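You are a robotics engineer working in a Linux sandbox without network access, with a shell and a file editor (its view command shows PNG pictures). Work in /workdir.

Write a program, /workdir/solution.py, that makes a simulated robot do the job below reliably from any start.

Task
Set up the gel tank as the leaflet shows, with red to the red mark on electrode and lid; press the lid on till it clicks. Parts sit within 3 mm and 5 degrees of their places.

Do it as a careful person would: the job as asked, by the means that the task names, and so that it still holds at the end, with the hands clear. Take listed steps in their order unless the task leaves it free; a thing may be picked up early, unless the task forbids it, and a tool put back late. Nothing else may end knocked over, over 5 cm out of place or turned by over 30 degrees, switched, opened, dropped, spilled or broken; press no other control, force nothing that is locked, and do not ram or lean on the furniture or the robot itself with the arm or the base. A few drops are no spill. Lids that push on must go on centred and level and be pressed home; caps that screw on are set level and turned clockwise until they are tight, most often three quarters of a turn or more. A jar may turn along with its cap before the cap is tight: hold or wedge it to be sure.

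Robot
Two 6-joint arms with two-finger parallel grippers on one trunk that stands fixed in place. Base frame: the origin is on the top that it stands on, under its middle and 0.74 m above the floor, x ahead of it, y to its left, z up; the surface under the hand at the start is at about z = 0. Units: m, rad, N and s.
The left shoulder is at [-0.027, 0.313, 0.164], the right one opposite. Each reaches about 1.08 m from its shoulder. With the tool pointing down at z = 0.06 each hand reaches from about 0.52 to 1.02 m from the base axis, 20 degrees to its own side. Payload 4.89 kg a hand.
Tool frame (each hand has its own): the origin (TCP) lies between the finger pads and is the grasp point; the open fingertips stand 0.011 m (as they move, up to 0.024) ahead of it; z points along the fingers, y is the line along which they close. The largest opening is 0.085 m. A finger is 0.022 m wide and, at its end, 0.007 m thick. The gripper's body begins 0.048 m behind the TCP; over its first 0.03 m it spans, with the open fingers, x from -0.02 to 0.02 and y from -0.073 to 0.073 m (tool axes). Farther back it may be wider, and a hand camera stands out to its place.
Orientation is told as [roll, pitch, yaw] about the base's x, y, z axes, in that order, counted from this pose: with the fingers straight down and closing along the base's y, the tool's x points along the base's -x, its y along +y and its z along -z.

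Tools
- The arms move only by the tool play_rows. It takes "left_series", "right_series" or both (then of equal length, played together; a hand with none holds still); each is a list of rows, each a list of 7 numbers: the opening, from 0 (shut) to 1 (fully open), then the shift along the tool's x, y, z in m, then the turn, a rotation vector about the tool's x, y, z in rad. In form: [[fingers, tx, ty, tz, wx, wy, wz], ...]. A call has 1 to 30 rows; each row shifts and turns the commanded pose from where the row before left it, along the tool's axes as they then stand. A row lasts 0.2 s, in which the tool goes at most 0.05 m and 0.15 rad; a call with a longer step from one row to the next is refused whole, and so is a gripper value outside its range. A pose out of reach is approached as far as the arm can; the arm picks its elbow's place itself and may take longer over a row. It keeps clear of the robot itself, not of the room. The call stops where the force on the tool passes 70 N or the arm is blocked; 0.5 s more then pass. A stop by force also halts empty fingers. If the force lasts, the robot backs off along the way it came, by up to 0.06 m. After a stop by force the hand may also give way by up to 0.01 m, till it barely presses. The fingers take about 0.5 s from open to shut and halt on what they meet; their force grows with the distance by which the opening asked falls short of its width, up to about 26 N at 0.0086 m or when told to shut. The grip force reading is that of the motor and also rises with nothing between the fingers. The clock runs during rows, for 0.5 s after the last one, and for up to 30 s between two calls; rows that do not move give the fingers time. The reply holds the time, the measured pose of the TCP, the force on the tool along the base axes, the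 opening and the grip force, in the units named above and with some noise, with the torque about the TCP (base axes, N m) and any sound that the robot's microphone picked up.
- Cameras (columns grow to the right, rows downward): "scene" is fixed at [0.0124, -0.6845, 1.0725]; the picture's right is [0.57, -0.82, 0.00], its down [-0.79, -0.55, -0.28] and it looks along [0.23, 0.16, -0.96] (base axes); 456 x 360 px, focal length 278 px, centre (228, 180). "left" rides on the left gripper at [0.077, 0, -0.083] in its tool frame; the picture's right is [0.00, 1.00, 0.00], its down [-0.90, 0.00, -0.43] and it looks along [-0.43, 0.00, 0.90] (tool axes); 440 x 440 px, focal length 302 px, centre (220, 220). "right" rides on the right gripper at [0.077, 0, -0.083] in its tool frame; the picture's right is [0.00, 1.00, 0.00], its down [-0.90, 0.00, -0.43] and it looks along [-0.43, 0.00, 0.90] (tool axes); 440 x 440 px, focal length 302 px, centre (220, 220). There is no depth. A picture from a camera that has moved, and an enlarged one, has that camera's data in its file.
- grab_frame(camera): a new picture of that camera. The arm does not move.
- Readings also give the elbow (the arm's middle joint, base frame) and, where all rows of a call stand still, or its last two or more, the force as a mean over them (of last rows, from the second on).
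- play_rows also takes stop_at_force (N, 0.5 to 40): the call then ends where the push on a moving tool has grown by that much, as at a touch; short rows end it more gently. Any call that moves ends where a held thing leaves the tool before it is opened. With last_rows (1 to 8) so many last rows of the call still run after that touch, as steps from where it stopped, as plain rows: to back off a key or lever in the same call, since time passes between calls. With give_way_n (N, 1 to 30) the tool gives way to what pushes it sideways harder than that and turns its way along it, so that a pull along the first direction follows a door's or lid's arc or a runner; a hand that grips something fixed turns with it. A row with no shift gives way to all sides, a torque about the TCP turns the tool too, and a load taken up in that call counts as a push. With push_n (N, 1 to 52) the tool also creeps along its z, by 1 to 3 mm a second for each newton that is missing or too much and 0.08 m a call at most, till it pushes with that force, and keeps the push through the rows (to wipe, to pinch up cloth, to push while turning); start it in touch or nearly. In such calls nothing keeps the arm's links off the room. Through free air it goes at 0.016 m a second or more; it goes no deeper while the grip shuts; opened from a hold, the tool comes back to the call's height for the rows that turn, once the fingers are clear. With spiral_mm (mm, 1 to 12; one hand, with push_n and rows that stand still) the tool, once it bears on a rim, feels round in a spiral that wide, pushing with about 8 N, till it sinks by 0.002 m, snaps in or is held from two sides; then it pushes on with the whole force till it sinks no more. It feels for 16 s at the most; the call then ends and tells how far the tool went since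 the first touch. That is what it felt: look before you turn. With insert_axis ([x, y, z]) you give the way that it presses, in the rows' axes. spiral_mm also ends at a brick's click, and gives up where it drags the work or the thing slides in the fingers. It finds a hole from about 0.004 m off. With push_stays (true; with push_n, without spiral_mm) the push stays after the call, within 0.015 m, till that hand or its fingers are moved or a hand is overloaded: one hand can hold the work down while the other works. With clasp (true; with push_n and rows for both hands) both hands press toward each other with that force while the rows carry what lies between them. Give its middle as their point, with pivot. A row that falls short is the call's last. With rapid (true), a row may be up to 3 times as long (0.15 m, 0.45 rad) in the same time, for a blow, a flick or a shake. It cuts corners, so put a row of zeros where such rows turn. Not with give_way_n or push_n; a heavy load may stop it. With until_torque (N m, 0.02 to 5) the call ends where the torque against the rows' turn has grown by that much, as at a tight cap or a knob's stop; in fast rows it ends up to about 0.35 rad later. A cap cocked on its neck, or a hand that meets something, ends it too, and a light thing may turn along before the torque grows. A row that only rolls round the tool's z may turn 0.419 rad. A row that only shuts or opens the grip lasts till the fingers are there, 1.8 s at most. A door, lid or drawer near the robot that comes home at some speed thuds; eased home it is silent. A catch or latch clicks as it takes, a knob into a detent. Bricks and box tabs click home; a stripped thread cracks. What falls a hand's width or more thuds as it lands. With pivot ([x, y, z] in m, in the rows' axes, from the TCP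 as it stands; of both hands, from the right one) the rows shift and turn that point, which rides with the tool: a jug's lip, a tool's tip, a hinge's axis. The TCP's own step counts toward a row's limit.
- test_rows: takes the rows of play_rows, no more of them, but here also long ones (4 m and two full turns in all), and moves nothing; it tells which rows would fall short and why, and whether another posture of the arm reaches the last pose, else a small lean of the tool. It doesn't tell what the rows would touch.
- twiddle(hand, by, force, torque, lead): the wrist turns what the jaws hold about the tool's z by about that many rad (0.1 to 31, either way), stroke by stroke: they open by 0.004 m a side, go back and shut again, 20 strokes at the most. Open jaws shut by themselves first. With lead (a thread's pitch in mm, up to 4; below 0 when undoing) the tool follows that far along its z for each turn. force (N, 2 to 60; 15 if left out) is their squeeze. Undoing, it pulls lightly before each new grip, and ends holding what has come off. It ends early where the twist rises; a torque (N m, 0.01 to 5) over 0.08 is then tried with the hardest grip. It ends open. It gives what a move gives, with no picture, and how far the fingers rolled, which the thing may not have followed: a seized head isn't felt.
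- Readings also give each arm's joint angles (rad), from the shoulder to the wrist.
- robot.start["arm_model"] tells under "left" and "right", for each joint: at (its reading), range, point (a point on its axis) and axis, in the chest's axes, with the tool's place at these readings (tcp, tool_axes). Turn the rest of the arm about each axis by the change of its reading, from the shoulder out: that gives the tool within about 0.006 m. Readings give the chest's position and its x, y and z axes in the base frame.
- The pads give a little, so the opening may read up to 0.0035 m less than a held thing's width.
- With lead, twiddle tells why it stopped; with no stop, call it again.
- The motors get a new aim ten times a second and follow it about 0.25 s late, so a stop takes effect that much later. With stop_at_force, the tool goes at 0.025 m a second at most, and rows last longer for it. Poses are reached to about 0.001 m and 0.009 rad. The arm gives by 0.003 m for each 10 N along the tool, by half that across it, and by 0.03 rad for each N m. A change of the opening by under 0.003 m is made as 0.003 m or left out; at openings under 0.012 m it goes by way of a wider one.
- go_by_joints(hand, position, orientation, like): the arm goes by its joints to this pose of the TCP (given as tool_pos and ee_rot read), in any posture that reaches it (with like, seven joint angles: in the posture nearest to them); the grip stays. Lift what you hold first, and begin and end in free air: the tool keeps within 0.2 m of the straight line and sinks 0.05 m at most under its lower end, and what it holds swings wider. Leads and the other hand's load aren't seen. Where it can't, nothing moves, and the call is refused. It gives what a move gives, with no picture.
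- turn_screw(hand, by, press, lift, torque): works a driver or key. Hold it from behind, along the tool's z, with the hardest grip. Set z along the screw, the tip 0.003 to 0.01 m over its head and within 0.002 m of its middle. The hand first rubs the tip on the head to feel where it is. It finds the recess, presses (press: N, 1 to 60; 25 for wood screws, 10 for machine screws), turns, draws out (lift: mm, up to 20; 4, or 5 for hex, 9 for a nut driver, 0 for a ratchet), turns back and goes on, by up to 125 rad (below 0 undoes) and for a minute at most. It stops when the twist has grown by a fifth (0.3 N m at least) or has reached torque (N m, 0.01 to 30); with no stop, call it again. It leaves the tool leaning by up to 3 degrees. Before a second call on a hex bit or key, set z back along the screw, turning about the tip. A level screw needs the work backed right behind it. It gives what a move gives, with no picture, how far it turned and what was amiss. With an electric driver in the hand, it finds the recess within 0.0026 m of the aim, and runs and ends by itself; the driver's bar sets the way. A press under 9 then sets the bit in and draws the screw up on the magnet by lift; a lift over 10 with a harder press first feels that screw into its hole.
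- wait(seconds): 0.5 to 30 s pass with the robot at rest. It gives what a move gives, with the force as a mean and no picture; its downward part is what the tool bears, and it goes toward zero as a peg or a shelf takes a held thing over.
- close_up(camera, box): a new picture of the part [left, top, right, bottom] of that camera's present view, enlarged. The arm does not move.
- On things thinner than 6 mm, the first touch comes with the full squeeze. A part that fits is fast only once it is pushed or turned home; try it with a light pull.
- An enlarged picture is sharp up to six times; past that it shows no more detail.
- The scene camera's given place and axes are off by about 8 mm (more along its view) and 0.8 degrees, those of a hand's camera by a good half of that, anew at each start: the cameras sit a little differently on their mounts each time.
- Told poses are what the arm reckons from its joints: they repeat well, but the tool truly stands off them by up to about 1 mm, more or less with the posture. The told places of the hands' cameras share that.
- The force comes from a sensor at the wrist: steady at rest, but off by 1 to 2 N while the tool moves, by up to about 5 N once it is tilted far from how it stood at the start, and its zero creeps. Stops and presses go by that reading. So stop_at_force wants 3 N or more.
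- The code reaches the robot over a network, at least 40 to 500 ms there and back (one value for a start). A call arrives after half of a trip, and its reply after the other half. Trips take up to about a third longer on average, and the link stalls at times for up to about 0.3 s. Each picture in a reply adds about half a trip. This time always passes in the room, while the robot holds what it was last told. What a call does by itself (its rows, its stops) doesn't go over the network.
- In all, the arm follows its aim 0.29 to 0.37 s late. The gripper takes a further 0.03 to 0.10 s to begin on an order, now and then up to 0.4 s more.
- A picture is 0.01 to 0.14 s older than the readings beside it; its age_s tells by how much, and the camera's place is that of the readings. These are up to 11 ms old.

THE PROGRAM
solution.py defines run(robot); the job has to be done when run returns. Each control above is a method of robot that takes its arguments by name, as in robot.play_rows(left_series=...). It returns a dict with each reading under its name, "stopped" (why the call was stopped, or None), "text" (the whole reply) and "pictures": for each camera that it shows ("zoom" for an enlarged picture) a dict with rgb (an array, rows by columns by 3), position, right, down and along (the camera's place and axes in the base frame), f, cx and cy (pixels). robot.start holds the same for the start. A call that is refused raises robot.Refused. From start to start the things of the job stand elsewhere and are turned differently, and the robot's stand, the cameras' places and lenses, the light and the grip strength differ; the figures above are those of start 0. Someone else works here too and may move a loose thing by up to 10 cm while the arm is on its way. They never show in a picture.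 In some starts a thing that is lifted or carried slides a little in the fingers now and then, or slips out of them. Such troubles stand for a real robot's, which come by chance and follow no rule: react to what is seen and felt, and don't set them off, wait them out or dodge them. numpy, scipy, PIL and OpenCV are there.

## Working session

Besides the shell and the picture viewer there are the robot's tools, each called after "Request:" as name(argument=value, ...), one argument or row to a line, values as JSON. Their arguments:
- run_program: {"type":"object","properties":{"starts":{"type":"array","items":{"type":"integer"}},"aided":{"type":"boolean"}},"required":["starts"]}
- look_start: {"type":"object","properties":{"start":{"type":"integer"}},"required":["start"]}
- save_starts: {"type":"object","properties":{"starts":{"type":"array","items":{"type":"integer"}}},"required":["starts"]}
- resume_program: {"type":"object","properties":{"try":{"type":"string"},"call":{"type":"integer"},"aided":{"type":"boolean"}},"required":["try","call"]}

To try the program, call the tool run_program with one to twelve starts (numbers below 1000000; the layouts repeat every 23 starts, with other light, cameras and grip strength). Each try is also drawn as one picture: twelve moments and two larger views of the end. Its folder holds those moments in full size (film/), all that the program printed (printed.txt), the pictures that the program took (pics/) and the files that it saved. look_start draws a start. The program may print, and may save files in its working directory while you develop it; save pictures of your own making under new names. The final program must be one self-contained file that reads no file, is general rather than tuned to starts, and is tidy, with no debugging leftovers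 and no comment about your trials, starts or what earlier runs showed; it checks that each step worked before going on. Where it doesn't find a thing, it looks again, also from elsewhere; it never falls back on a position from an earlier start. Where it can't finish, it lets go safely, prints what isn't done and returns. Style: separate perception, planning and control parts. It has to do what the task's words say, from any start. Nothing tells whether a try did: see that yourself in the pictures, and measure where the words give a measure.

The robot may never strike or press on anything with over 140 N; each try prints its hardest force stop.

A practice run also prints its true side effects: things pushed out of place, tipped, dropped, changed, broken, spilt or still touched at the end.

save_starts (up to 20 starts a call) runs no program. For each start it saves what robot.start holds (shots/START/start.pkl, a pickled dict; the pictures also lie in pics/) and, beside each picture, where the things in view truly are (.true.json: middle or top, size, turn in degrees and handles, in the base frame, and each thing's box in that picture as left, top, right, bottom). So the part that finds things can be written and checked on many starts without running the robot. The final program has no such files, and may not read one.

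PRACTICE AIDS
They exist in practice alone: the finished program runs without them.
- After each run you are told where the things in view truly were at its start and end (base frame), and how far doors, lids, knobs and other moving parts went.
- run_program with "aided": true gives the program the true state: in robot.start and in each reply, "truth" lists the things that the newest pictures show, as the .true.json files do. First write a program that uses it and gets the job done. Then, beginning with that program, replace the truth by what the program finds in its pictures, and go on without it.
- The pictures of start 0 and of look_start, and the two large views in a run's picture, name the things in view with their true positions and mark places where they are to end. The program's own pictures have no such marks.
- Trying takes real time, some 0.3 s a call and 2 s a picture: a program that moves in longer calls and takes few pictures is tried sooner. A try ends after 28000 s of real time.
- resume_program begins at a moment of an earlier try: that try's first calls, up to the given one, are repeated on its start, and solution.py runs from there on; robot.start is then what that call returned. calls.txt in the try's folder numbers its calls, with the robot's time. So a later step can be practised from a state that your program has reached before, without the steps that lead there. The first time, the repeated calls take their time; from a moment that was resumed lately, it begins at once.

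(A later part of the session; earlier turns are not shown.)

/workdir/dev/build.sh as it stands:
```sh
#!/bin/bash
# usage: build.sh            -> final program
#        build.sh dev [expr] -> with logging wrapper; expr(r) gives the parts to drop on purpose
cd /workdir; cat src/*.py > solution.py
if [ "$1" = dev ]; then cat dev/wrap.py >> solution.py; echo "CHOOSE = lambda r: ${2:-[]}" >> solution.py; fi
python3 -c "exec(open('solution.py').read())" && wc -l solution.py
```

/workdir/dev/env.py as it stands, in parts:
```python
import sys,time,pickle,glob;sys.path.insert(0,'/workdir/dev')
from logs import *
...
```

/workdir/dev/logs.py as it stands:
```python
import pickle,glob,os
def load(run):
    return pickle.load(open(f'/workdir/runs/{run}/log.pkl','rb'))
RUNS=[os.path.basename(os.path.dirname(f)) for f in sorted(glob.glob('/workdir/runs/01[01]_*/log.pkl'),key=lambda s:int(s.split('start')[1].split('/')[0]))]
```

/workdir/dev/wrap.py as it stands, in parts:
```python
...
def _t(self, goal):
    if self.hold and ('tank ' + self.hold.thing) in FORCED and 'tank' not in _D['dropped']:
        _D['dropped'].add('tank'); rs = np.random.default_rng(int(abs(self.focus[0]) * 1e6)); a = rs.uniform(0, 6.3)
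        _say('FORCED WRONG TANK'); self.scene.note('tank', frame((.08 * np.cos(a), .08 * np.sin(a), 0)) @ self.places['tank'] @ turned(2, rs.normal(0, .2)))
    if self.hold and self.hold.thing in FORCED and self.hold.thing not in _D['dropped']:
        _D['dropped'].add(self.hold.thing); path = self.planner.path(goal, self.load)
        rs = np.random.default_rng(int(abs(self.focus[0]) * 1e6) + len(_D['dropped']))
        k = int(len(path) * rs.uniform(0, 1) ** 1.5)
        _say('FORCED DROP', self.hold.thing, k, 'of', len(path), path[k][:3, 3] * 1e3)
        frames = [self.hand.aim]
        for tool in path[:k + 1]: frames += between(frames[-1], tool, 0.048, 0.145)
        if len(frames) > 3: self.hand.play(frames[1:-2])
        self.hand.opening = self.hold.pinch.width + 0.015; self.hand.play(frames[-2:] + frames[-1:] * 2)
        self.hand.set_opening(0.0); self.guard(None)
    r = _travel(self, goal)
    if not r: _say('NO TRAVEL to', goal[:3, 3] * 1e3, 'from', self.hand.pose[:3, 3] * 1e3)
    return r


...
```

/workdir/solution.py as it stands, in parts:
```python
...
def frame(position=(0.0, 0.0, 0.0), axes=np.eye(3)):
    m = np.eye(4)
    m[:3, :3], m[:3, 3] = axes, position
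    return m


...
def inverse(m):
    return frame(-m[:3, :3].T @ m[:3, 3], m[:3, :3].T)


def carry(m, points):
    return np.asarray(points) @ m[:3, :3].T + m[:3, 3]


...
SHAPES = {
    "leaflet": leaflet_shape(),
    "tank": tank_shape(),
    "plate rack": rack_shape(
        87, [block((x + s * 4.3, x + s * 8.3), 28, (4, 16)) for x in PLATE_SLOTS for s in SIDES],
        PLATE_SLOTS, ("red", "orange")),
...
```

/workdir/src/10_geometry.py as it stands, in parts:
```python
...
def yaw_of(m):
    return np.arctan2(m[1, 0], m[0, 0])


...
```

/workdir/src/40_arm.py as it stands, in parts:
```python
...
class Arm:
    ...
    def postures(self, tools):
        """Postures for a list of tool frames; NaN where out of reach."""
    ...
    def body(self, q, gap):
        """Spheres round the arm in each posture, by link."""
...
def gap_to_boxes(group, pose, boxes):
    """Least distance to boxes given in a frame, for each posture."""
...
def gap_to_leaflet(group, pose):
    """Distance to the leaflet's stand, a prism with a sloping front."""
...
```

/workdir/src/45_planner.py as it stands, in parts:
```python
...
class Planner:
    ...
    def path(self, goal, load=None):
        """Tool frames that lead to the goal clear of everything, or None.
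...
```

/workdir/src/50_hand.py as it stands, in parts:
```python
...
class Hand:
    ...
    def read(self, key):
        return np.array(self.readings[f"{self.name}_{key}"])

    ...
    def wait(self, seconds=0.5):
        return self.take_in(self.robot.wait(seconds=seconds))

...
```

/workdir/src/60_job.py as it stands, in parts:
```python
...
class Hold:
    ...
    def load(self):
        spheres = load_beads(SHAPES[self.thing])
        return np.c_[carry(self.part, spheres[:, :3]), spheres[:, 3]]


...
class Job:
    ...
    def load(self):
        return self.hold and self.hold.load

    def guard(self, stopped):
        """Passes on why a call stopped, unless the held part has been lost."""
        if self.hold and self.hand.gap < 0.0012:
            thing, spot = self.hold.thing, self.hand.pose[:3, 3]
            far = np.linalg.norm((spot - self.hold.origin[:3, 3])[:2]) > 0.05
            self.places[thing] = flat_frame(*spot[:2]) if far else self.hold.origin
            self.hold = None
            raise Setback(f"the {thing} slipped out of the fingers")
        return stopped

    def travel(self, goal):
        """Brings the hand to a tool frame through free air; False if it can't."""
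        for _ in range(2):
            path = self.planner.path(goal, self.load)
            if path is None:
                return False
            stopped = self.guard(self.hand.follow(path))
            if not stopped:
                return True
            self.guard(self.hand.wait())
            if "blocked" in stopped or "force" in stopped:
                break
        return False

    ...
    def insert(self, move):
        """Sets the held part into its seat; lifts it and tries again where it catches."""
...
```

```bash
cd /workdir; grep -nE -B6 -A16 "held thing left" runs/017_start107/trace.txt | cut -c1-190 | head -70; grep -l "forearm on" runs/01[3-7]*/trace.txt; grep -h -B3 -A3 "forearm on" runs/01[3-7]*/trace.txt | cut -c1-200
```

```text
110- 185.9 > shift carrier #102
111- 185.9  > plan carrier #102
112- 185.9   = direct True pinch 0 merit 0.051 drop 0.0 tilt 15/15 tip [-2.8  0.  26.9]
113- 185.9  > take carrier #102
114- 191.7   pic 30 take
115- 191.7   accept carrier 0.79/326 moved 0.5mm 0.0deg err [ 0.1 -0.8  0.5] yaw 106.1/-74.0 tilt 0.0/0
116: 199.4     #110 play_rows STOP stopped in row 5 (right hand): the held thing left the tool; the commanded pose is now the measured one  F [ 0.5 -0.1 -0.3] gap 0.0133
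117- 201.1   !! Setback the carrier did not come free
118- 201.1  > put_back #110
119- 202.3  > search_for carrier #111
120- 205.1   pic 31 look
121- 207.8   pic 32 look
122- 207.8   accept carrier 0.69/705 moved 3.2mm 0.6deg err [ 0.2 -0.7  0.1] yaw 106.7/-74.0 tilt 0.0/0
123- 207.8   > check_closely carrier #115
124- 211.2    pic 33 look
125- 211.2    accept carrier 0.79/296 moved 0.3mm 0.0deg err [ 0.2 -0.4  0.1] yaw 106.7/-74.0 tilt 0.0/0
126- 211.2    = True
127- 211.2  NOT SEATED carrier [-186.3 -255.7  -26. ]
128- 211.2 > shift carrier #117
129- 211.2  > plan carrier #117
130- 211.2   = direct True pinch 0 merit 0.050 drop 0.0 tilt 15/15 tip [-2.8  0.  26.9]
131- 211.2  > take carrier #117
132- 223.1   pic 34 take
--
144- 247.1 > shift first gate #136
145- 247.1  > plan first gate #136
146- 247.1   = direct True pinch 0 merit 0.067 drop 0.0 tilt 8/8 tip [ 0.   0.3 18.5]
147- 247.1  > take first gate #136
148- 254.7   pic 37 take
149- 254.7   accept first gate 0.96/47 moved 0.1mm 0.5deg err [-0.3 -1.   0.2] yaw 90.4/-90.0 tilt 0.0/0
150: 262.4     #144 play_rows STOP stopped in row 5 (right hand): the held thing left the tool; the commanded pose is now the measured one  F [ 0.5 -0.5  0. ] gap 0.0
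151- 264.4   !! Setback the first gate slipped out of the fingers
152- 264.4  > put_back #144
153- 264.4  > search_for first gate #144
154- 266.9   pic 38 look
155- 269.6   pic 39 look
156- 269.6   > hunt first gate #148
157- 269.6    accept first gate 0.86/150 moved 43.3mm 173.1deg err [-0.5 -1.3  0. ] yaw -89.4/-90.0 tilt 173.1/7
158- 269.6    = True
159- 273.1   pic 40 look
160- 275.4   pic 41 look
161- 278.2   pic 42 look
162- 278.2   accept first gate 0.92/221 moved 0.5mm 0.7deg err [-0.2 -1.7  0.4] yaw -89.5/-90.0 tilt 172.4/7
163- 278.2  NOT SEATED first gate [-316.8 -114.9  -21.6]
164- 278.2 > shift first gate #154
165- 278.2  > plan first gate #154
166- 278.2   = direct True pinch 0 merit 0.066 drop 0.0 tilt 11/8 tip [ 0.   0.3 23.5]
--
270- 431.8 > shift lid #253
271- 431.8  > plan lid #253
272- 431.8   = direct True pinch 0 merit 0.069 drop 0.0 tilt 0/0 tip [ 0.  0. 49.]
273- 431.8  > take lid #253
274- 436.7   pic 65 take
275- 436.7   accept lid 0.70/128 moved 0.2mm 0.1deg err [-0.2 -0.9 -0.1] yaw -113.2/-114.0 tilt 0.0/0
276: 444.6     #261 play_rows STOP stopped in row 5 (right hand): the held thing left the tool; the commanded pose is now the measured one  F [ 0.  -0.4  0.3] gap 0.0
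277- 446.1   !! Setback the lid slipped out of the fingers
278- 446.1  > put_back #261
279- 446.1  > search_for lid #261
280- 448.8   pic 66 look
281- 451.7   pic 67 look
282- 451.7   accept lid 0.74/382 moved 0.9mm 1.2deg err [-0.3 -0.9 -0. ] yaw -112.0/-112.0 tilt 0.0/0
283- 451.7   > check_closely lid #265
284- 454.9    pic 68 look
285- 454.9    accept lid 0.80/156 moved 0.5mm 0.0deg err [ 0.1 -1.2 -0. ] yaw -112.0/-112.0 tilt 0.0/0
286- 454.9    = True
287- 454.9 > shift lid #267
288- 454.9  > plan lid #267
289- 454.9   = direct True pinch 0 merit 0.069 drop 0.0 tilt 0/0 tip [ 0.  0. 49.]
290- 454.9  > take lid #267
291- 458.6   pic 69 take
runs/015_start21/trace.txt
 334.7   pic 52 roam
 334.7   = direct False pinch 1 merit -0.001 drop 0.0 tilt 53/38 tip [-5.2  0.  34.7]
 334.7  > take green comb #204
 350.0     #206 play_rows STOP stopped in row 27 (left hand): the arm was blocked (forearm on something outside); the commanded pose is now t  F [0.3 3.  1.4] gap 0.0701
 357.9     #208 play_rows STOP stopped in row 2 (left hand): the arm was blocked (forearm on something outside); the commanded pose is now th  F [0.  2.8 1.8] gap 0.0701
 360.1   NO TRAVEL to [726.  320.6  52.4] from [728.4 318.5  63.7]
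 360.1   !! Setback the way to the green comb is not free
 360.1  > put_back #209
```

```bash
cd /workdir; export OMP_NUM_THREADS=1 OPENBLAS_NUM_THREADS=1; cat > dev/e.py <<'E'
import sys;sys.path.insert(0,'/workdir/dev');from sub import sub
sub('60_job.py','''        if self.hold and self.hand.gap < 0.0012:
''','''        if "left the tool" in (stopped or ""):
            self.hand.wait()
        if self.hold and self.hand.gap < 0.0012:
''')
sub('60_job.py','''            self.guard(self.hand.wait())
            if "blocked" in stopped or "force" in stopped:
''','''            if "blocked" in stopped or "force" in stopped:
''')
E
python3 dev/e.py; grep -n -A14 "forearm on" runs/015_start21/trace.txt | cut -c1-170 | head -40; cat > dev/t24.py <<'E'
UPTO=60;exec(open('/workdir/dev/env.py').read())
L=load('015_start21');e=L[53];print({k:(v[:3,3]*1e3).round() for k,v in e['places'].items()},np.degrees(yaw_of(e['places']['leaflet'])),ARMS['left'].shoulder)
for i in (51,52,53,54):
    print(i,[(t['name'],t['centre'],t['yaw'],t['tilt']) for t in L[i]['truth'] if 'leaf' in t['name'] or 'green' in t['name']])
E
python3 dev/t24.py; ls runs/015_start21/film
```

```text
198: 350.0     #206 play_rows STOP stopped in row 27 (left hand): the arm was blocked (forearm on something outside); the commanded pose is now t  F [0.3 3.  1.4] gap 0.0
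199: 357.9     #208 play_rows STOP stopped in row 2 (left hand): the arm was blocked (forearm on something outside); the commanded pose is now th  F [0.  2.8 1.8] gap 0.0
200- 360.1   NO TRAVEL to [726.  320.6  52.4] from [728.4 318.5  63.7]
201- 360.1   !! Setback the way to the green comb is not free
202- 360.1  > put_back #209
203- 360.1  > search_for green comb #209
204- 362.9   pic 53 look
205- 365.5   pic 54 look
206- 365.5   > hunt green comb #213
207- 365.5    accept green comb 0.80/115 moved 2.0mm 2.8deg err [ 1.6 -1.5  0.2] yaw 24.8/25.0 tilt 177.2/180
208- 365.5    = True
209- 368.9   pic 55 look
210- 371.1   pic 56 look
211- 373.6   pic 57 look
212- 373.6   accept green comb 0.87/188 moved 1.6mm 2.8deg err [ 1.5 -2.2  0.3] yaw 24.5/25.0 tilt 180.0/180
213- 373.6  NOT SEATED green comb [-115.3 -244.2  -31.9]
{'leaflet': array([423., 512.,   0.]), 'tank': array([511., 262.,   0.]), 'plate rack': array([284., 197.,  -0.]), 'comb rack': array([758., 514.,   0.]), 'lid': array([595., 540.,  -0.]), 'red electrode': array([438., 328.,  13.]), 'black electrode': array([584., 195.,  13.]), 'carrier': array([512., 262.,  27.]), 'first gate': array([468., 300.,  26.]), 'second gate': array([553., 223.,  25.]), 'purple comb': array([490., 281.,  32.]), 'yellow comb': array([510., 262.,  31.]), 'green comb': array([781., 346.,  45.])} 46.175774602877645 [0.06 0.42 0.16]
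51 [('green well comb', [0.78, 0.348, 0.022], 25.0, 180)]
52 [('green well comb', [0.78, 0.348, 0.022], 25.0, 180)]
53 [('green well comb', [0.78, 0.348, 0.022], 25.0, 180)]
54 [('green well comb', [0.78, 0.348, 0.022], 25.0, 180)]
00_0s.png
01_26s.png
02_74s.png
03_105s.png
04_151s.png
05_189s.png
06_276s.png
07_350s.png
08_492s.png
09_610s.png
10_796s.png
11_867s.png
```

View /workdir/runs/015_start21/film/07_350s.png

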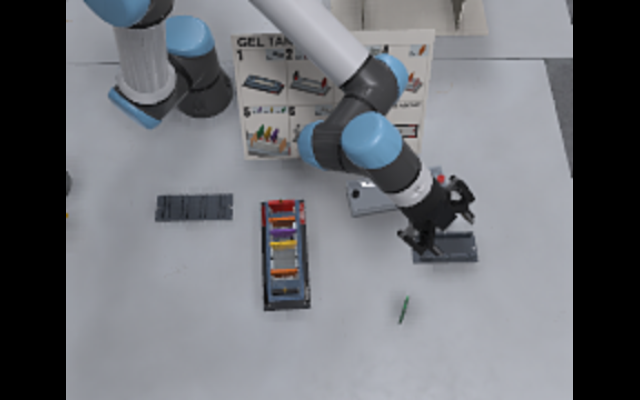

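```bash
cd /workdir; export OMP_NUM_THREADS=1 OPENBLAS_NUM_THREADS=1; cat > dev/t24.py <<'E'
UPTO=60;exec(open('/workdir/dev/env.py').read())
L=load('015_start21');e=L[53];arm=ARMS['left'];lf=e['places']['leaflet']
z=np.array([np.sin(np.radians(52.5))*np.cos(np.radians(25)),np.sin(np.radians(52.5))*np.sin(np.radians(25)),-np.cos(np.radians(52.5))])
for s in (1,-1):
    y=s*np.array([np.cos(np.radians(115)),np.sin(np.radians(115)),0]);A=np.c_[np.cross(y,z),y,z]
    for p in ((.7284,.3185,.0637),(.726,.3206,.0524),np.array((.726,.3206,.0524))+.05*z):
        q=arm.postures(frame(p,A))[0];b=arm.body(q,.07)
        print(s,q,{k:round(float(gap_to_leaflet(v,lf)[0])*1e3) for k,v in b.items()},{t:min((round(float(gap_to_boxes(v,P,[SHAPES[t].bounds])[0])*1e3),k) for k,v in b.items()) for t,P in e['places'].items() if t in('tank','lid','red electrode','plate rack','purple comb')})
    c=carry(inverse(lf),b['fore'][0][0]);print((c*1e3).round())
for l in L:
    T=[t for t in l['truth'] if 'leaf' in t['name']]
    if T: print(T[0]);break
E
python3 dev/t24.py; diff <(sed -n '/def body/,/^def join/p' runs/015_start21/solution.py) <(sed -n '/def body/,/^def join/p' src/40_arm.py);  diff <(sed -n '/def clearance/,/def room(/p' runs/015_start21/solution.py) <(sed -n '/def clearance/,/def room(/p' src/45_planner.py); grep -n "LEAFLET_SIDE =" runs/015_start21/solution.py
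```

```text
1 [0.1  0.7  2.   3.54 1.99 0.34] {'foot': 29, 'shoulder': 83, 'upper': 129, 'fore': 164, 'wrist': 149, 'hand': 286} {'tank': (-4, 'hand'), 'plate rack': (109, 'wrist'), 'lid': (55, 'wrist'), 'red electrode': (27, 'wrist'), 'purple comb': (5, 'wrist')}
1 [0.09 0.72 2.   3.57 1.98 0.34] {'foot': 29, 'shoulder': 82, 'upper': 127, 'fore': 156, 'wrist': 140, 'hand': 281} {'tank': (-8, 'hand'), 'plate rack': (100, 'wrist'), 'lid': (47, 'wrist'), 'red electrode': (17, 'wrist'), 'purple comb': (-6, 'wrist')}
1 [0.06 0.83 1.9  3.58 1.96 0.32] {'foot': 29, 'shoulder': 81, 'upper': 119, 'fore': 152, 'wrist': 135, 'hand': 286} {'tank': (-11, 'wrist'), 'plate rack': (115, 'wrist'), 'lid': (4, 'wrist'), 'red electrode': (26, 'wrist'), 'purple comb': (-20, 'wrist')}
[[-109.  -55.  416.]
 [-101.  -65.  386.]
 [ -92.  -75.  357.]
 [ -83.  -85.  327.]
 [ -75.  -95.  297.]
 [ -66. -105.  267.]
 [ -58. -115.  238.]
 [ -49. -125.  208.]
 [ -41. -135.  178.]
 [ -32. -145.  148.]
 [ -23. -155.  119.]]
-1 [ 0.1   0.7   2.    3.54  1.99 -2.8 ] {'foot': 29, 'shoulder': 83, 'upper': 129, 'fore': 164, 'wrist': 149, 'hand': 287} {'tank': (31, 'wrist'), 'plate rack': (109, 'wrist'), 'lid': (55, 'wrist'), 'red electrode': (27, 'wrist'), 'purple comb': (5, 'wrist')}
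-1 [ 0.09  0.72  2.    3.57  1.98 -2.8 ] {'foot': 29, 'shoulder': 82, 'upper': 127, 'fore': 156, 'wrist': 140, 'hand': 281} {'tank': (20, 'wrist'), 'plate rack': (100, 'wrist'), 'lid': (47, 'wrist'), 'red electrode': (17, 'wrist'), 'purple comb': (-6, 'wrist')}
-1 [ 0.06  0.83  1.9   3.58  1.96 -2.83] {'foot': 29, 'shoulder': 81, 'upper': 119, 'fore': 152, 'wrist': 135, 'hand': 286} {'tank': (-11, 'wrist'), 'plate rack': (115, 'wrist'), 'lid': (4, 'wrist'), 'red electrode': (26, 'wrist'), 'purple comb': (-20, 'wrist')}
[[-109.  -55.  416.]
 [-101.  -65.  386.]
 [ -92.  -75.  357.]
 [ -83.  -85.  327.]
 [ -75.  -95.  297.]
 [ -66. -105.  267.]
 [ -58. -115.  238.]
 [ -49. -125.  208.]
 [ -41. -135.  178.]
 [ -32. -145.  148.]
 [ -23. -155.  119.]]
{'name': 'gel tank leaflet', 'centre': [0.353, 0.579, 0.133], 'size': [0.42, 0.193, 0.265], 'yaw': 46.0, 'tilt': 0, 'foot_top_z': [0.0, 0.265]}
13,15c13,15
<                      capsule(zero - (0, 0, 0.16), zero - (0, 0, 0.14), 0.078, 2),
<                      capsule(zero + 0.05 * side, zero + 0.165 * side, 0.064, 4),
<                      capsule(zero + 0.13 * side, zero + 0.14 * side, 0.083, 2)],
---
>                      capsule(zero - (0, 0, 0.16), zero - (0, 0, 0.14), 0.078, 2)],
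>             "shoulder": [capsule(zero + 0.05 * side, zero + 0.165 * side, 0.064, 4),
>                          capsule(zero + 0.13 * side, zero + 0.14 * side, 0.083, 2)],
19,21c19,25
<         gaps = [gap_between(join(end, body["wrist"]), body["foot"]), gap_between(end, body["upper"]),
<                 gap_between((end[0][:, 4:], end[1][4:]), body["fore"]), gap_between(moving, MAST),
<                 gap_between(moving, self.idle_body()) - 0.015, gap_to_bench((outer[0][:, bulky], outer[1][bulky]))]
---
>         exposed = outer[0][:, bulky], outer[1][bulky]
>         gaps = [gap_between(join(end, body["wrist"]), join(body["foot"], body["shoulder"])),
>                 gap_between(end, body["upper"]), gap_between((end[0][:, 4:], end[1][4:]), body["fore"]),
>                 gap_between(moving, MAST), gap_between(moving, self.idle_body()) - 0.015, gap_to_bench(exposed)]
>         exposed = join(exposed, body["shoulder"], body["upper"])
>         gaps += [gap_to_boxes(exposed, pose, [SHAPES[thing].bounds])
>                  for thing, pose in self.places.items() if thing != "leaflet"]
23c27
<             gaps.append(gap_to_leaflet(moving, self.places["leaflet"]))
---
>             gaps.append(gap_to_leaflet(join(moving, body["shoulder"]), self.places["leaflet"]))
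26,28d29
<         if not close:
<             gaps += [gap_to_boxes(end, pose, [SHAPES[thing].bounds])
<                      for thing, pose in self.places.items() if thing != "leaflet"]
301:LEAFLET_WIDTH, LEAFLET_SIDE = 420, [(0, 0), (193, 0), (155, 265)]
```

```bash
cd /workdir; dev/build.sh dev "[['purple comb','yellow comb','green comb','carrier','carrier','lid','lid'][r.integers(7)]] + (['tank lid'] if r.random() < .15 else [])"; sed -i 's/k = int(len(path) \* rs.uniform(0, 1) \*\* 1.5)/k = int(len(path) * rs.uniform(0, 1))/' solution.py dev/wrap.py; grep -n "k = int(len" solution.py
```

```text
2303 solution.py
2250:        k = int(len(path) * rs.uniform(0, 1))
```

Request:
run_program(
  starts=[112,113,114,115,116,117,118,119,120,126,128,134],
  aided=true,
)

```text
start 112: the program ran to its end; ended at 566 s after 286 calls; force stops 0; side effects: none; picture: runs/018_start112/film.png
truly, at the start (base frame, m): gel tank middle [0.701, 0.26, 0.024], turned 40.0 degrees; gel carrier middle [0.494, 0.238, 0.018], turned 87.0 degrees; black electrode plate middle [0.38, 0.295, 0.038], turned 45.0 degrees; red electrode plate middle [0.409, 0.325, 0.038], turned 45.0 degrees; casting gate middle [0.439, 0.354, 0.025], turned 45.0 degrees; casting gate middle [0.469, 0.384, 0.025], turned 45.0 degrees; green well comb middle [0.928, 0.687, 0.028], turned 45.0 degrees; yellow well comb middle [0.868, 0.628, 0.028], turned 45.0 degrees; purple well comb middle [0.898, 0.658, 0.028], turned 45.0 degrees; safety lid middle [0.791, 0.511, 0.032], turned 170.0 degrees; gel tank leaflet middle [0.533, 0.712, 0.133], turned 63.0 degrees
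truly, at the end (base frame, m): gel tank middle [0.701, 0.26, 0.024], turned 40.0 degrees; gel carrier middle [0.702, 0.26, 0.044], turned 41.0 degrees; black electrode plate middle [0.627, 0.196, 0.048], turned 40.0 degrees; red electrode plate middle [0.776, 0.323, 0.048], turned 40.0 degrees; casting gate middle [0.658, 0.223, 0.047], turned 40.0 degrees; casting gate middle [0.745, 0.296, 0.047], turned 40.0 degrees; green well comb middle [0.68, 0.242, 0.054], turned 41.0 degrees; yellow well comb middle [0.701, 0.26, 0.054], turned 40.0 degrees; purple well comb middle [0.722, 0.279, 0.054], turned 40.0 degrees; safety lid middle [0.793, 0.51, 0.032], turned 171.0 degrees
Looking again: the green comb slipped out of the fingers.
Stopped: the tank was not found again.
Not done: lid.

start 113: the program ran to its end; ended at 429 s after 250 calls; force stops 0; side effects: none; picture: runs/018_start113/film.png
truly, at the start (base frame, m): gel tank middle [0.51, 0.264, 0.024], turned 138.0 degrees; gel carrier middle [0.374, 0.114, 0.018], turned 44.0 degrees; black electrode plate middle [0.238, 0.153, 0.038], turned 45.0 degrees; red electrode plate middle [0.268, 0.183, 0.038], turned 45.0 degrees; casting gate middle [0.298, 0.213, 0.025], turned 45.0 degrees; casting gate middle [0.327, 0.243, 0.025], turned 45.0 degrees; green well comb middle [0.786, 0.546, 0.028], turned 45.0 degrees; yellow well comb middle [0.727, 0.486, 0.028], turned 45.0 degrees; purple well comb middle [0.757, 0.516, 0.028], turned 45.0 degrees; safety lid middle [0.594, 0.541, 0.032], turned 55.0 degrees; gel tank leaflet middle [0.353, 0.579, 0.133], turned 46.0 degrees
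truly, at the end (base frame, m): gel tank middle [0.51, 0.264, 0.024], turned 137.0 degrees; gel carrier middle [0.511, 0.264, 0.044], turned 137.0 degrees; black electrode plate middle [0.582, 0.197, 0.048], turned 137.0 degrees; red electrode plate middle [0.439, 0.331, 0.048], turned 137.0 degrees; casting gate middle [0.552, 0.225, 0.047], turned 137.0 degrees; casting gate middle [0.469, 0.303, 0.047], turned -43.0 degrees; green well comb middle [0.531, 0.245, 0.054], turned -43.0 degrees; yellow well comb middle [0.511, 0.265, 0.054], turned -43.0 degrees; purple well comb middle [0.49, 0.284, 0.054], turned -43.0 degrees; safety lid middle [0.51, 0.264, 0.072], turned 137.0 degrees; gel tank leaflet middle [0.353, 0.579, 0.133], turned 46.0 degrees
Looking again: the carrier slipped out of the fingers.
Looking again: the carrier is not where it was.
The gel tank is set up and its lid has clicked.

start 114: the program ran to its end; ended at 597 s after 289 calls; force stops 0; side effects: none; picture: runs/018_start114/film.png
truly, at the start (base frame, m): gel tank middle [0.552, 0.327, 0.024], turned 88.0 degrees; gel carrier middle [0.406, 0.13, 0.018], turned 47.0 degrees; black electrode plate middle [0.238, 0.153, 0.038], turned 45.0 degrees; red electrode plate middle [0.268, 0.183, 0.038], turned 45.0 degrees; casting gate middle [0.298, 0.213, 0.025], turned 45.0 degrees; casting gate middle [0.327, 0.243, 0.025], turned 45.0 degrees; green well comb middle [0.786, 0.546, 0.028], turned 45.0 degrees; yellow well comb middle [0.727, 0.486, 0.028], turned 45.0 degrees; purple well comb middle [0.757, 0.516, 0.028], turned 45.0 degrees; safety lid middle [0.721, 0.685, 0.032], turned -129.0 degrees; gel tank leaflet middle [0.388, 0.534, 0.133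], turned 46.0 degrees
truly, at the end (base frame, m): gel tank middle [0.553, 0.328, 0.024], turned 89.0 degrees; gel carrier middle [0.553, 0.328, 0.044], turned 89.0 degrees; black electrode plate middle [0.551, 0.23, 0.048], turned 88.0 degrees; red electrode plate middle [0.556, 0.426, 0.048], turned 89.0 degrees; casting gate middle [0.552, 0.271, 0.047], turned 89.0 degrees; casting gate middle [0.554, 0.385, 0.047], turned 89.0 degrees; green well comb middle [0.553, 0.3, 0.054], turned 89.0 degrees; yellow well comb middle [0.553, 0.328, 0.054], turned 89.0 degrees; purple well comb middle [0.555, 0.356, 0.054], turned 89.0 degrees; safety lid middle [0.553, 0.328, 0.072], turned 89.0 degrees; gel tank leaflet middle [0.388, 0.534, 0.133], turned 46.0 degrees
Looking again: the carrier slipped out of the fingers.
Looking again: the carrier is not where it was.
The gel tank is set up and its lid has clicked.

start 115: the program ran to its end; ended at 563 s after 266 calls; force stops 0; side effects: none; picture: runs/018_start115/film.png
truly, at the start (base frame, m): gel tank middle [0.154, -0.638, 0.024], turned 169.0 degrees; gel carrier middle [0.22, -0.376, 0.018], turned 5.0 degrees; black electrode plate middle [0.29, -0.177, 0.038], turned -90.0 degrees; red electrode plate middle [0.29, -0.219, 0.038], turned -90.0 degrees; casting gate middle [0.29, -0.261, 0.025], turned -90.0 degrees; casting gate middle [0.29, -0.303, 0.025], turned -90.0 degrees; green well comb middle [0.18, -0.842, 0.028], turned -90.0 degrees; yellow well comb middle [0.18, -0.758, 0.028], turned -90.0 degrees; purple well comb middle [0.18, -0.8, 0.028], turned -90.0 degrees; safety lid middle [0.402, -0.85, 0.032], turned 16.0 degrees; gel tank leaflet middle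 [0.536, -0.49, 0.133], turned -89.0 degrees; scrap dish middle [0.24, 0.1, 0.013], turned -90.0 degrees; crusted electrode middle [0.37, 0.2, 0.023], turned -90.0 degrees
truly, at the end (base frame, m): gel tank middle [0.153, -0.639, 0.024], turned 169.0 degrees; gel carrier middle [0.153, -0.639, 0.044], turned -11.0 degrees; black electrode plate middle [0.25, -0.657, 0.048], turned 169.0 degrees; red electrode plate middle [0.057, -0.62, 0.048], turned -11.0 degrees; casting gate middle [0.098, -0.627, 0.047], turned 169.0 degrees; casting gate middle [0.21, -0.649, 0.047], turned 169.0 degrees; green well comb middle [0.181, -0.645, 0.054], turned -11.0 degrees; yellow well comb middle [0.153, -0.64, 0.054], turned 169.0 degrees; purple well comb middle [0.126, -0.634, 0.054], turned -11.0 degrees; safety lid middle [0.153, -0.639, 0.072], turned 169.0 degrees; gel tank leaflet middle [0.536, -0.49, 0.133], turned -89.0 degrees
Looking again: the yellow comb slipped out of the fingers.
The gel tank is set up and its lid has clicked.

start 116: the program ran to its end; ended at 785 s after 418 calls; force stops 0; side effects: none; picture: runs/018_start116/film.png
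truly, at the start (base frame, m): gel tank middle [0.63, 0.283, 0.024], turned 133.0 degrees; gel carrier middle [0.503, 0.197, 0.018], turned 163.0 degrees; black electrode plate middle [0.238, 0.153, 0.038], turned 45.0 degrees; red electrode plate middle [0.268, 0.183, 0.038], turned 45.0 degrees; casting gate middle [0.298, 0.213, 0.025], turned 45.0 degrees; casting gate middle [0.327, 0.243, 0.025], turned 45.0 degrees; green well comb middle [0.786, 0.546, 0.028], turned 45.0 degrees; yellow well comb middle [0.727, 0.486, 0.028], turned 45.0 degrees; purple well comb middle [0.757, 0.516, 0.028], turned 45.0 degrees; safety lid middle [0.652, 0.699, 0.032], turned 1.0 degrees; gel tank leaflet middle [0.359, 0.51, 0.133], turned 41.0 degrees
truly, at the end (base frame, m): gel tank middle [0.63, 0.282, 0.024], turned 133.0 degrees; gel carrier middle [0.631, 0.282, 0.044], turned 133.0 degrees; black electrode plate middle [0.697, 0.211, 0.048], turned -48.0 degrees; red electrode plate middle [0.564, 0.354, 0.048], turned 133.0 degrees; casting gate middle [0.591, 0.324, 0.047], turned 132.0 degrees; casting gate middle [0.669, 0.24, 0.047], turned 133.0 degrees; green well comb middle [0.649, 0.261, 0.054], turned -48.0 degrees; yellow well comb middle [0.631, 0.282, 0.054], turned -47.0 degrees; purple well comb middle [0.612, 0.303, 0.054], turned -47.0 degrees; safety lid middle [0.63, 0.282, 0.072], turned 133.0 degrees; gel tank leaflet middle [0.364, 0.519, 0.133], turned 40.0 degrees
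Looking again: the black electrode slipped out of the fingers.
Looking again: the black electrode slipped out of the fingers.
Looking again: the black electrode is not where it was.
Looking again: the yellow comb slipped out of the fingers.
Looking again: the lid slipped out of the fingers.
The gel tank is set up and its lid has clicked.

start 117: the program ran to its end; ended at 540 s after 272 calls; force stops 0; side effects: none; picture: runs/018_start117/film.png
truly, at the start (base frame, m): gel tank middle [0.237, -0.574, 0.024], turned 89.0 degrees; gel carrier middle [0.383, -0.398, 0.018], turned -130.0 degrees; black electrode plate middle [0.34, -0.177, 0.038], turned -90.0 degrees; red electrode plate middle [0.34, -0.219, 0.038], turned -90.0 degrees; casting gate middle [0.34, -0.261, 0.025], turned -90.0 degrees; casting gate middle [0.34, -0.303, 0.025], turned -90.0 degrees; green well comb middle [0.23, -0.842, 0.028], turned -90.0 degrees; yellow well comb middle [0.23, -0.758, 0.028], turned -90.0 degrees; purple well comb middle [0.23, -0.8, 0.028], turned -90.0 degrees; safety lid middle [0.393, -0.788, 0.032], turned 92.0 degrees; scrap dish middle [0.29, 0.1, 0.013], turned -90.0 degrees; crusted electrode middle [0.42, 0.2, 0.023], turned -90.0 degrees
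truly, at the end (base frame, m): gel tank middle [0.236, -0.574, 0.024], turned 89.0 degrees; gel carrier middle [0.237, -0.574, 0.044], turned -91.0 degrees; black electrode plate middle [0.234, -0.672, 0.048], turned -91.0 degrees; red electrode plate middle [0.238, -0.476, 0.048], turned -91.0 degrees; casting gate middle [0.237, -0.517, 0.047], turned -91.0 degrees; casting gate middle [0.235, -0.63, 0.047], turned -91.0 degrees; green well comb middle [0.236, -0.603, 0.054], turned -91.0 degrees; yellow well comb middle [0.236, -0.574, 0.054], turned -91.0 degrees; purple well comb middle [0.237, -0.546, 0.054], turned -91.0 degrees; safety lid middle [0.394, -0.779, 0.032], turned 92.0 degrees; gel tank leaflet middle [0.574, -0.457, 0.133], turned -93.0 degrees
Looking again: the lid slipped out of the fingers.
Stopped: the tank was not found again.
Not done: lid.

start 118: the program ran to its end; ended at 489 s after 268 calls; force stops 0; side effects: none; picture: runs/018_start118/film.png
truly, at the start (base frame, m): gel tank middle [0.614, 0.258, 0.024], turned 75.0 degrees; gel carrier middle [0.308, 0.047, 0.018], turned -8.0 degrees; black electrode plate middle [0.238, 0.153, 0.038], turned 45.0 degrees; red electrode plate middle [0.268, 0.183, 0.038], turned 45.0 degrees; casting gate middle [0.298, 0.213, 0.025], turned 45.0 degrees; casting gate middle [0.327, 0.243, 0.025], turned 45.0 degrees; green well comb middle [0.786, 0.546, 0.028], turned 45.0 degrees; yellow well comb middle [0.727, 0.486, 0.028], turned 45.0 degrees; purple well comb middle [0.757, 0.516, 0.028], turned 45.0 degrees; safety lid middle [0.61, 0.537, 0.032], turned -129.0 degrees; gel tank leaflet middle [0.364, 0.547, 0.133], turned 50.0 degrees
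truly, at the end (base frame, m): gel tank middle [0.614, 0.258, 0.024], turned 75.0 degrees; gel carrier middle [0.614, 0.258, 0.044], turned 75.0 degrees; black electrode plate middle [0.588, 0.164, 0.048], turned 75.0 degrees; red electrode plate middle [0.64, 0.353, 0.048], turned 75.0 degrees; casting gate middle [0.629, 0.313, 0.047], turned 75.0 degrees; casting gate middle [0.599, 0.203, 0.047], turned 75.0 degrees; green well comb middle [0.606, 0.232, 0.054], turned 75.0 degrees; yellow well comb middle [0.614, 0.259, 0.054], turned 75.0 degrees; purple well comb middle [0.621, 0.285, 0.054], turned 75.0 degrees; safety lid middle [0.614, 0.258, 0.072], turned 75.0 degrees; gel tank leaflet middle [0.364, 0.547, 0.133], turned 50.0 degrees
Looking again: the yellow comb slipped out of the fingers.
Looking again: the yellow comb can't be reached.
Looking again: the fingers missed the lid.
The gel tank is set up and its lid has clicked.

start 119: the program ran to its end; ended at 456 s after 233 calls; force stops 0; side effects: none; picture: runs/018_start119/film.png
truly, at the start (base frame, m): gel tank middle [0.619, 0.269, 0.024], turned 157.0 degrees; gel carrier middle [0.115, 0.157, 0.018], turned 126.0 degrees; black electrode plate middle [0.238, 0.153, 0.038], turned 45.0 degrees; red electrode plate middle [0.268, 0.183, 0.038], turned 45.0 degrees; casting gate middle [0.298, 0.213, 0.025], turned 45.0 degrees; casting gate middle [0.327, 0.243, 0.025], turned 45.0 degrees; green well comb middle [0.786, 0.546, 0.028], turned 45.0 degrees; yellow well comb middle [0.727, 0.486, 0.028], turned 45.0 degrees; purple well comb middle [0.757, 0.516, 0.028], turned 45.0 degrees; safety lid middle [0.629, 0.555, 0.032], turned 49.0 degrees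; gel tank leaflet middle [0.414, 0.639, 0.133], turned 57.0 degrees
truly, at the end (base frame, m): gel tank middle [0.62, 0.269, 0.024], turned 157.0 degrees; gel carrier middle [0.62, 0.269, 0.044], turned 157.0 degrees; black electrode plate middle [0.71, 0.231, 0.048], turned 158.0 degrees; red electrode plate middle [0.53, 0.306, 0.048], turned -23.0 degrees; casting gate middle [0.567, 0.291, 0.047], turned -23.0 degrees; casting gate middle [0.673, 0.247, 0.047], turned -23.0 degrees; green well comb middle [0.646, 0.258, 0.054], turned -23.0 degrees; yellow well comb middle [0.62, 0.27, 0.054], turned -23.0 degrees; purple well comb middle [0.595, 0.28, 0.054], turned -23.0 degrees; safety lid middle [0.62, 0.269, 0.072], turned 157.0 degrees; gel tank leaflet middle [0.414, 0.639, 0.133], turned 57.0 degrees
Looking again: the lid slipped out of the fingers.
The gel tank is set up and its lid has clicked.

start 120: the program ran to its end; ended at 666 s after 315 calls; force stops 0; side effects: none; picture: runs/018_start120/film.png
truly, at the start (base frame, m): gel tank middle [0.798, 0.369, 0.024], turned 100.0 degrees; gel carrier middle [0.3, 0.443, 0.018], turned 12.0 degrees; black electrode plate middle [0.38, 0.295, 0.038], turned 45.0 degrees; red electrode plate middle [0.409, 0.325, 0.038], turned 45.0 degrees; casting gate middle [0.439, 0.354, 0.025], turned 45.0 degrees; casting gate middle [0.469, 0.384, 0.025], turned 45.0 degrees; green well comb middle [0.928, 0.687, 0.028], turned 45.0 degrees; yellow well comb middle [0.868, 0.628, 0.028], turned 45.0 degrees; purple well comb middle [0.898, 0.658, 0.028], turned 45.0 degrees; safety lid middle [0.904, 0.819, 0.032], turned -140.0 degrees; gel tank leaflet middle [0.505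, 0.673, 0.133], turned 50.0 degrees
truly, at the end (base frame, m): gel tank middle [0.799, 0.37, 0.024], turned 100.0 degrees; gel carrier middle [0.799, 0.37, 0.044], turned 100.0 degrees; black electrode plate middle [0.816, 0.273, 0.048], turned 100.0 degrees; red electrode plate middle [0.782, 0.466, 0.048], turned 100.0 degrees; casting gate middle [0.788, 0.426, 0.047], turned 100.0 degrees; casting gate middle [0.808, 0.313, 0.047], turned 100.0 degrees; green well comb middle [0.804, 0.342, 0.054], turned 100.0 degrees; yellow well comb middle [0.8, 0.369, 0.054], turned 100.0 degrees; purple well comb middle [0.795, 0.397, 0.054], turned 100.0 degrees; safety lid middle [0.799, 0.37, 0.072], turned 100.0 degrees; gel tank leaflet middle [0.505, 0.673, 0.133], turned 50.0 degrees
Looking again: the carrier slipped out of the fingers.
Looking again: the purple comb slipped out of the fingers.
The gel tank is set up and its lid has clicked.

start 126: the program ran to its end; ended at 528 s after 264 calls; force stops 0; side effects: none; picture: runs/018_start126/film.png
truly, at the start (base frame, m): gel tank middle [0.109, -0.658, 0.024], turned 178.0 degrees; gel carrier middle [0.35, -0.592, 0.018], turned 84.0 degrees; black electrode plate middle [0.29, -0.227, 0.038], turned -90.0 degrees; red electrode plate middle [0.29, -0.269, 0.038], turned -90.0 degrees; casting gate middle [0.29, -0.311, 0.025], turned -90.0 degrees; casting gate middle [0.29, -0.353, 0.025], turned -90.0 degrees; green well comb middle [0.18, -0.892, 0.028], turned -90.0 degrees; yellow well comb middle [0.18, -0.808, 0.028], turned -90.0 degrees; purple well comb middle [0.18, -0.85, 0.028], turned -90.0 degrees; safety lid middle [0.301, -0.849, 0.032], turned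 -92.0 degrees; crusted electrode middle [0.37, 0.15, 0.023], turned -90.0 degrees; scrap dish middle [0.24, 0.05, 0.013], turned -90.0 degrees; gel tank leaflet middle [0.498, -0.565, 0.133], turned -90.0 degrees
truly, at the end (base frame, m): gel tank middle [0.109, -0.658, 0.024], turned 178.0 degrees; gel carrier middle [0.109, -0.658, 0.044], turned -2.0 degrees; black electrode plate middle [0.207, -0.66, 0.048], turned 178.0 degrees; red electrode plate middle [0.011, -0.654, 0.048], turned 178.0 degrees; casting gate middle [0.166, -0.659, 0.047], turned 178.0 degrees; casting gate middle [0.052, -0.655, 0.047], turned 178.0 degrees; green well comb middle [0.138, -0.659, 0.054], turned 178.0 degrees; yellow well comb middle [0.109, -0.658, 0.054], turned 178.0 degrees; purple well comb middle [0.082, -0.657, 0.054], turned 178.0 degrees; safety lid middle [0.109, -0.658, 0.072], turned 178.0 degrees
Looking again: the green comb slipped out of the fingers.
The gel tank is set up and its lid has clicked.

start 128: the program ran to its end; ended at 407 s after 235 calls; force stops 0; side effects: none; picture: runs/018_start128/film.png
truly, at the start (base frame, m): gel tank middle [0.252, -0.55, 0.024], turned 100.0 degrees; black electrode plate middle [0.34, -0.177, 0.038], turned -90.0 degrees; red electrode plate middle [0.34, -0.219, 0.038], turned -90.0 degrees; casting gate middle [0.34, -0.261, 0.025], turned -90.0 degrees; casting gate middle [0.34, -0.303, 0.025], turned -90.0 degrees; green well comb middle [0.23, -0.842, 0.028], turned -90.0 degrees; yellow well comb middle [0.23, -0.758, 0.028], turned -90.0 degrees; purple well comb middle [0.23, -0.8, 0.028], turned -90.0 degrees; safety lid middle [0.375, -0.795, 0.032], turned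 90.0 degrees; scrap dish middle [0.29, 0.1, 0.013], turned -90.0 degrees; gel tank leaflet middle [0.581, -0.598, 0.133], turned -95.0 degrees
truly, at the end (base frame, m): gel tank middle [0.251, -0.55, 0.024], turned 99.0 degrees; gel carrier middle [0.251, -0.55, 0.044], turned 99.0 degrees; black electrode plate middle [0.268, -0.646, 0.048], turned 99.0 degrees; red electrode plate middle [0.236, -0.454, 0.048], turned -81.0 degrees; casting gate middle [0.26, -0.607, 0.047], turned -80.0 degrees; casting gate middle [0.243, -0.494, 0.047], turned -81.0 degrees; green well comb middle [0.256, -0.577, 0.054], turned -81.0 degrees; yellow well comb middle [0.251, -0.55, 0.054], turned -80.0 degrees; purple well comb middle [0.246, -0.523, 0.054], turned -81.0 degrees; safety lid middle [0.251, -0.55, 0.072], turned 99.0 degrees; gel tank leaflet middle [0.581, -0.598, 0.133], turned -95.0 degrees
Looking again: the carrier slipped out of the fingers.
The gel tank is set up and its lid has clicked.

start 134: the program ran to its end; ended at 525 s after 281 calls; force stops 0; side effects: none; picture: runs/018_start134/film.png
truly, at the start (base frame, m): gel tank middle [0.591, 0.222, 0.024], turned 150.0 degrees; gel carrier middle [0.435, 0.113, 0.018], turned 146.0 degrees; black electrode plate middle [0.238, 0.153, 0.038], turned 45.0 degrees; red electrode plate middle [0.268, 0.183, 0.038], turned 45.0 degrees; casting gate middle [0.298, 0.213, 0.025], turned 45.0 degrees; casting gate middle [0.327, 0.243, 0.025], turned 45.0 degrees; green well comb middle [0.786, 0.546, 0.028], turned 45.0 degrees; yellow well comb middle [0.727, 0.486, 0.028], turned 45.0 degrees; purple well comb middle [0.757, 0.516, 0.028], turned 45.0 degrees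; safety lid middle [0.643, 0.607, 0.032], turned -124.0 degrees; gel tank leaflet middle [0.359, 0.592, 0.133], turned 45.0 degrees
truly, at the end (base frame, m): gel tank middle [0.591, 0.222, 0.024], turned 150.0 degrees; gel carrier middle [0.592, 0.223, 0.044], turned 150.0 degrees; black electrode plate middle [0.677, 0.175, 0.048], turned 150.0 degrees; red electrode plate middle [0.506, 0.271, 0.048], turned 150.0 degrees; casting gate middle [0.542, 0.251, 0.047], turned -29.0 degrees; casting gate middle [0.642, 0.195, 0.047], turned -30.0 degrees; green well comb middle [0.617, 0.209, 0.054], turned -29.0 degrees; yellow well comb middle [0.592, 0.222, 0.054], turned -29.0 degrees; purple well comb middle [0.568, 0.237, 0.054], turned -30.0 degrees; safety lid middle [0.591, 0.222, 0.072], turned 150.0 degrees; gel tank leaflet middle [0.359, 0.592, 0.133], turned 45.0 degrees
Looking again: the carrier slipped out of the fingers.
Looking again: the way to the carrier is not free.
The gel tank is set up and its lid has clicked.
```

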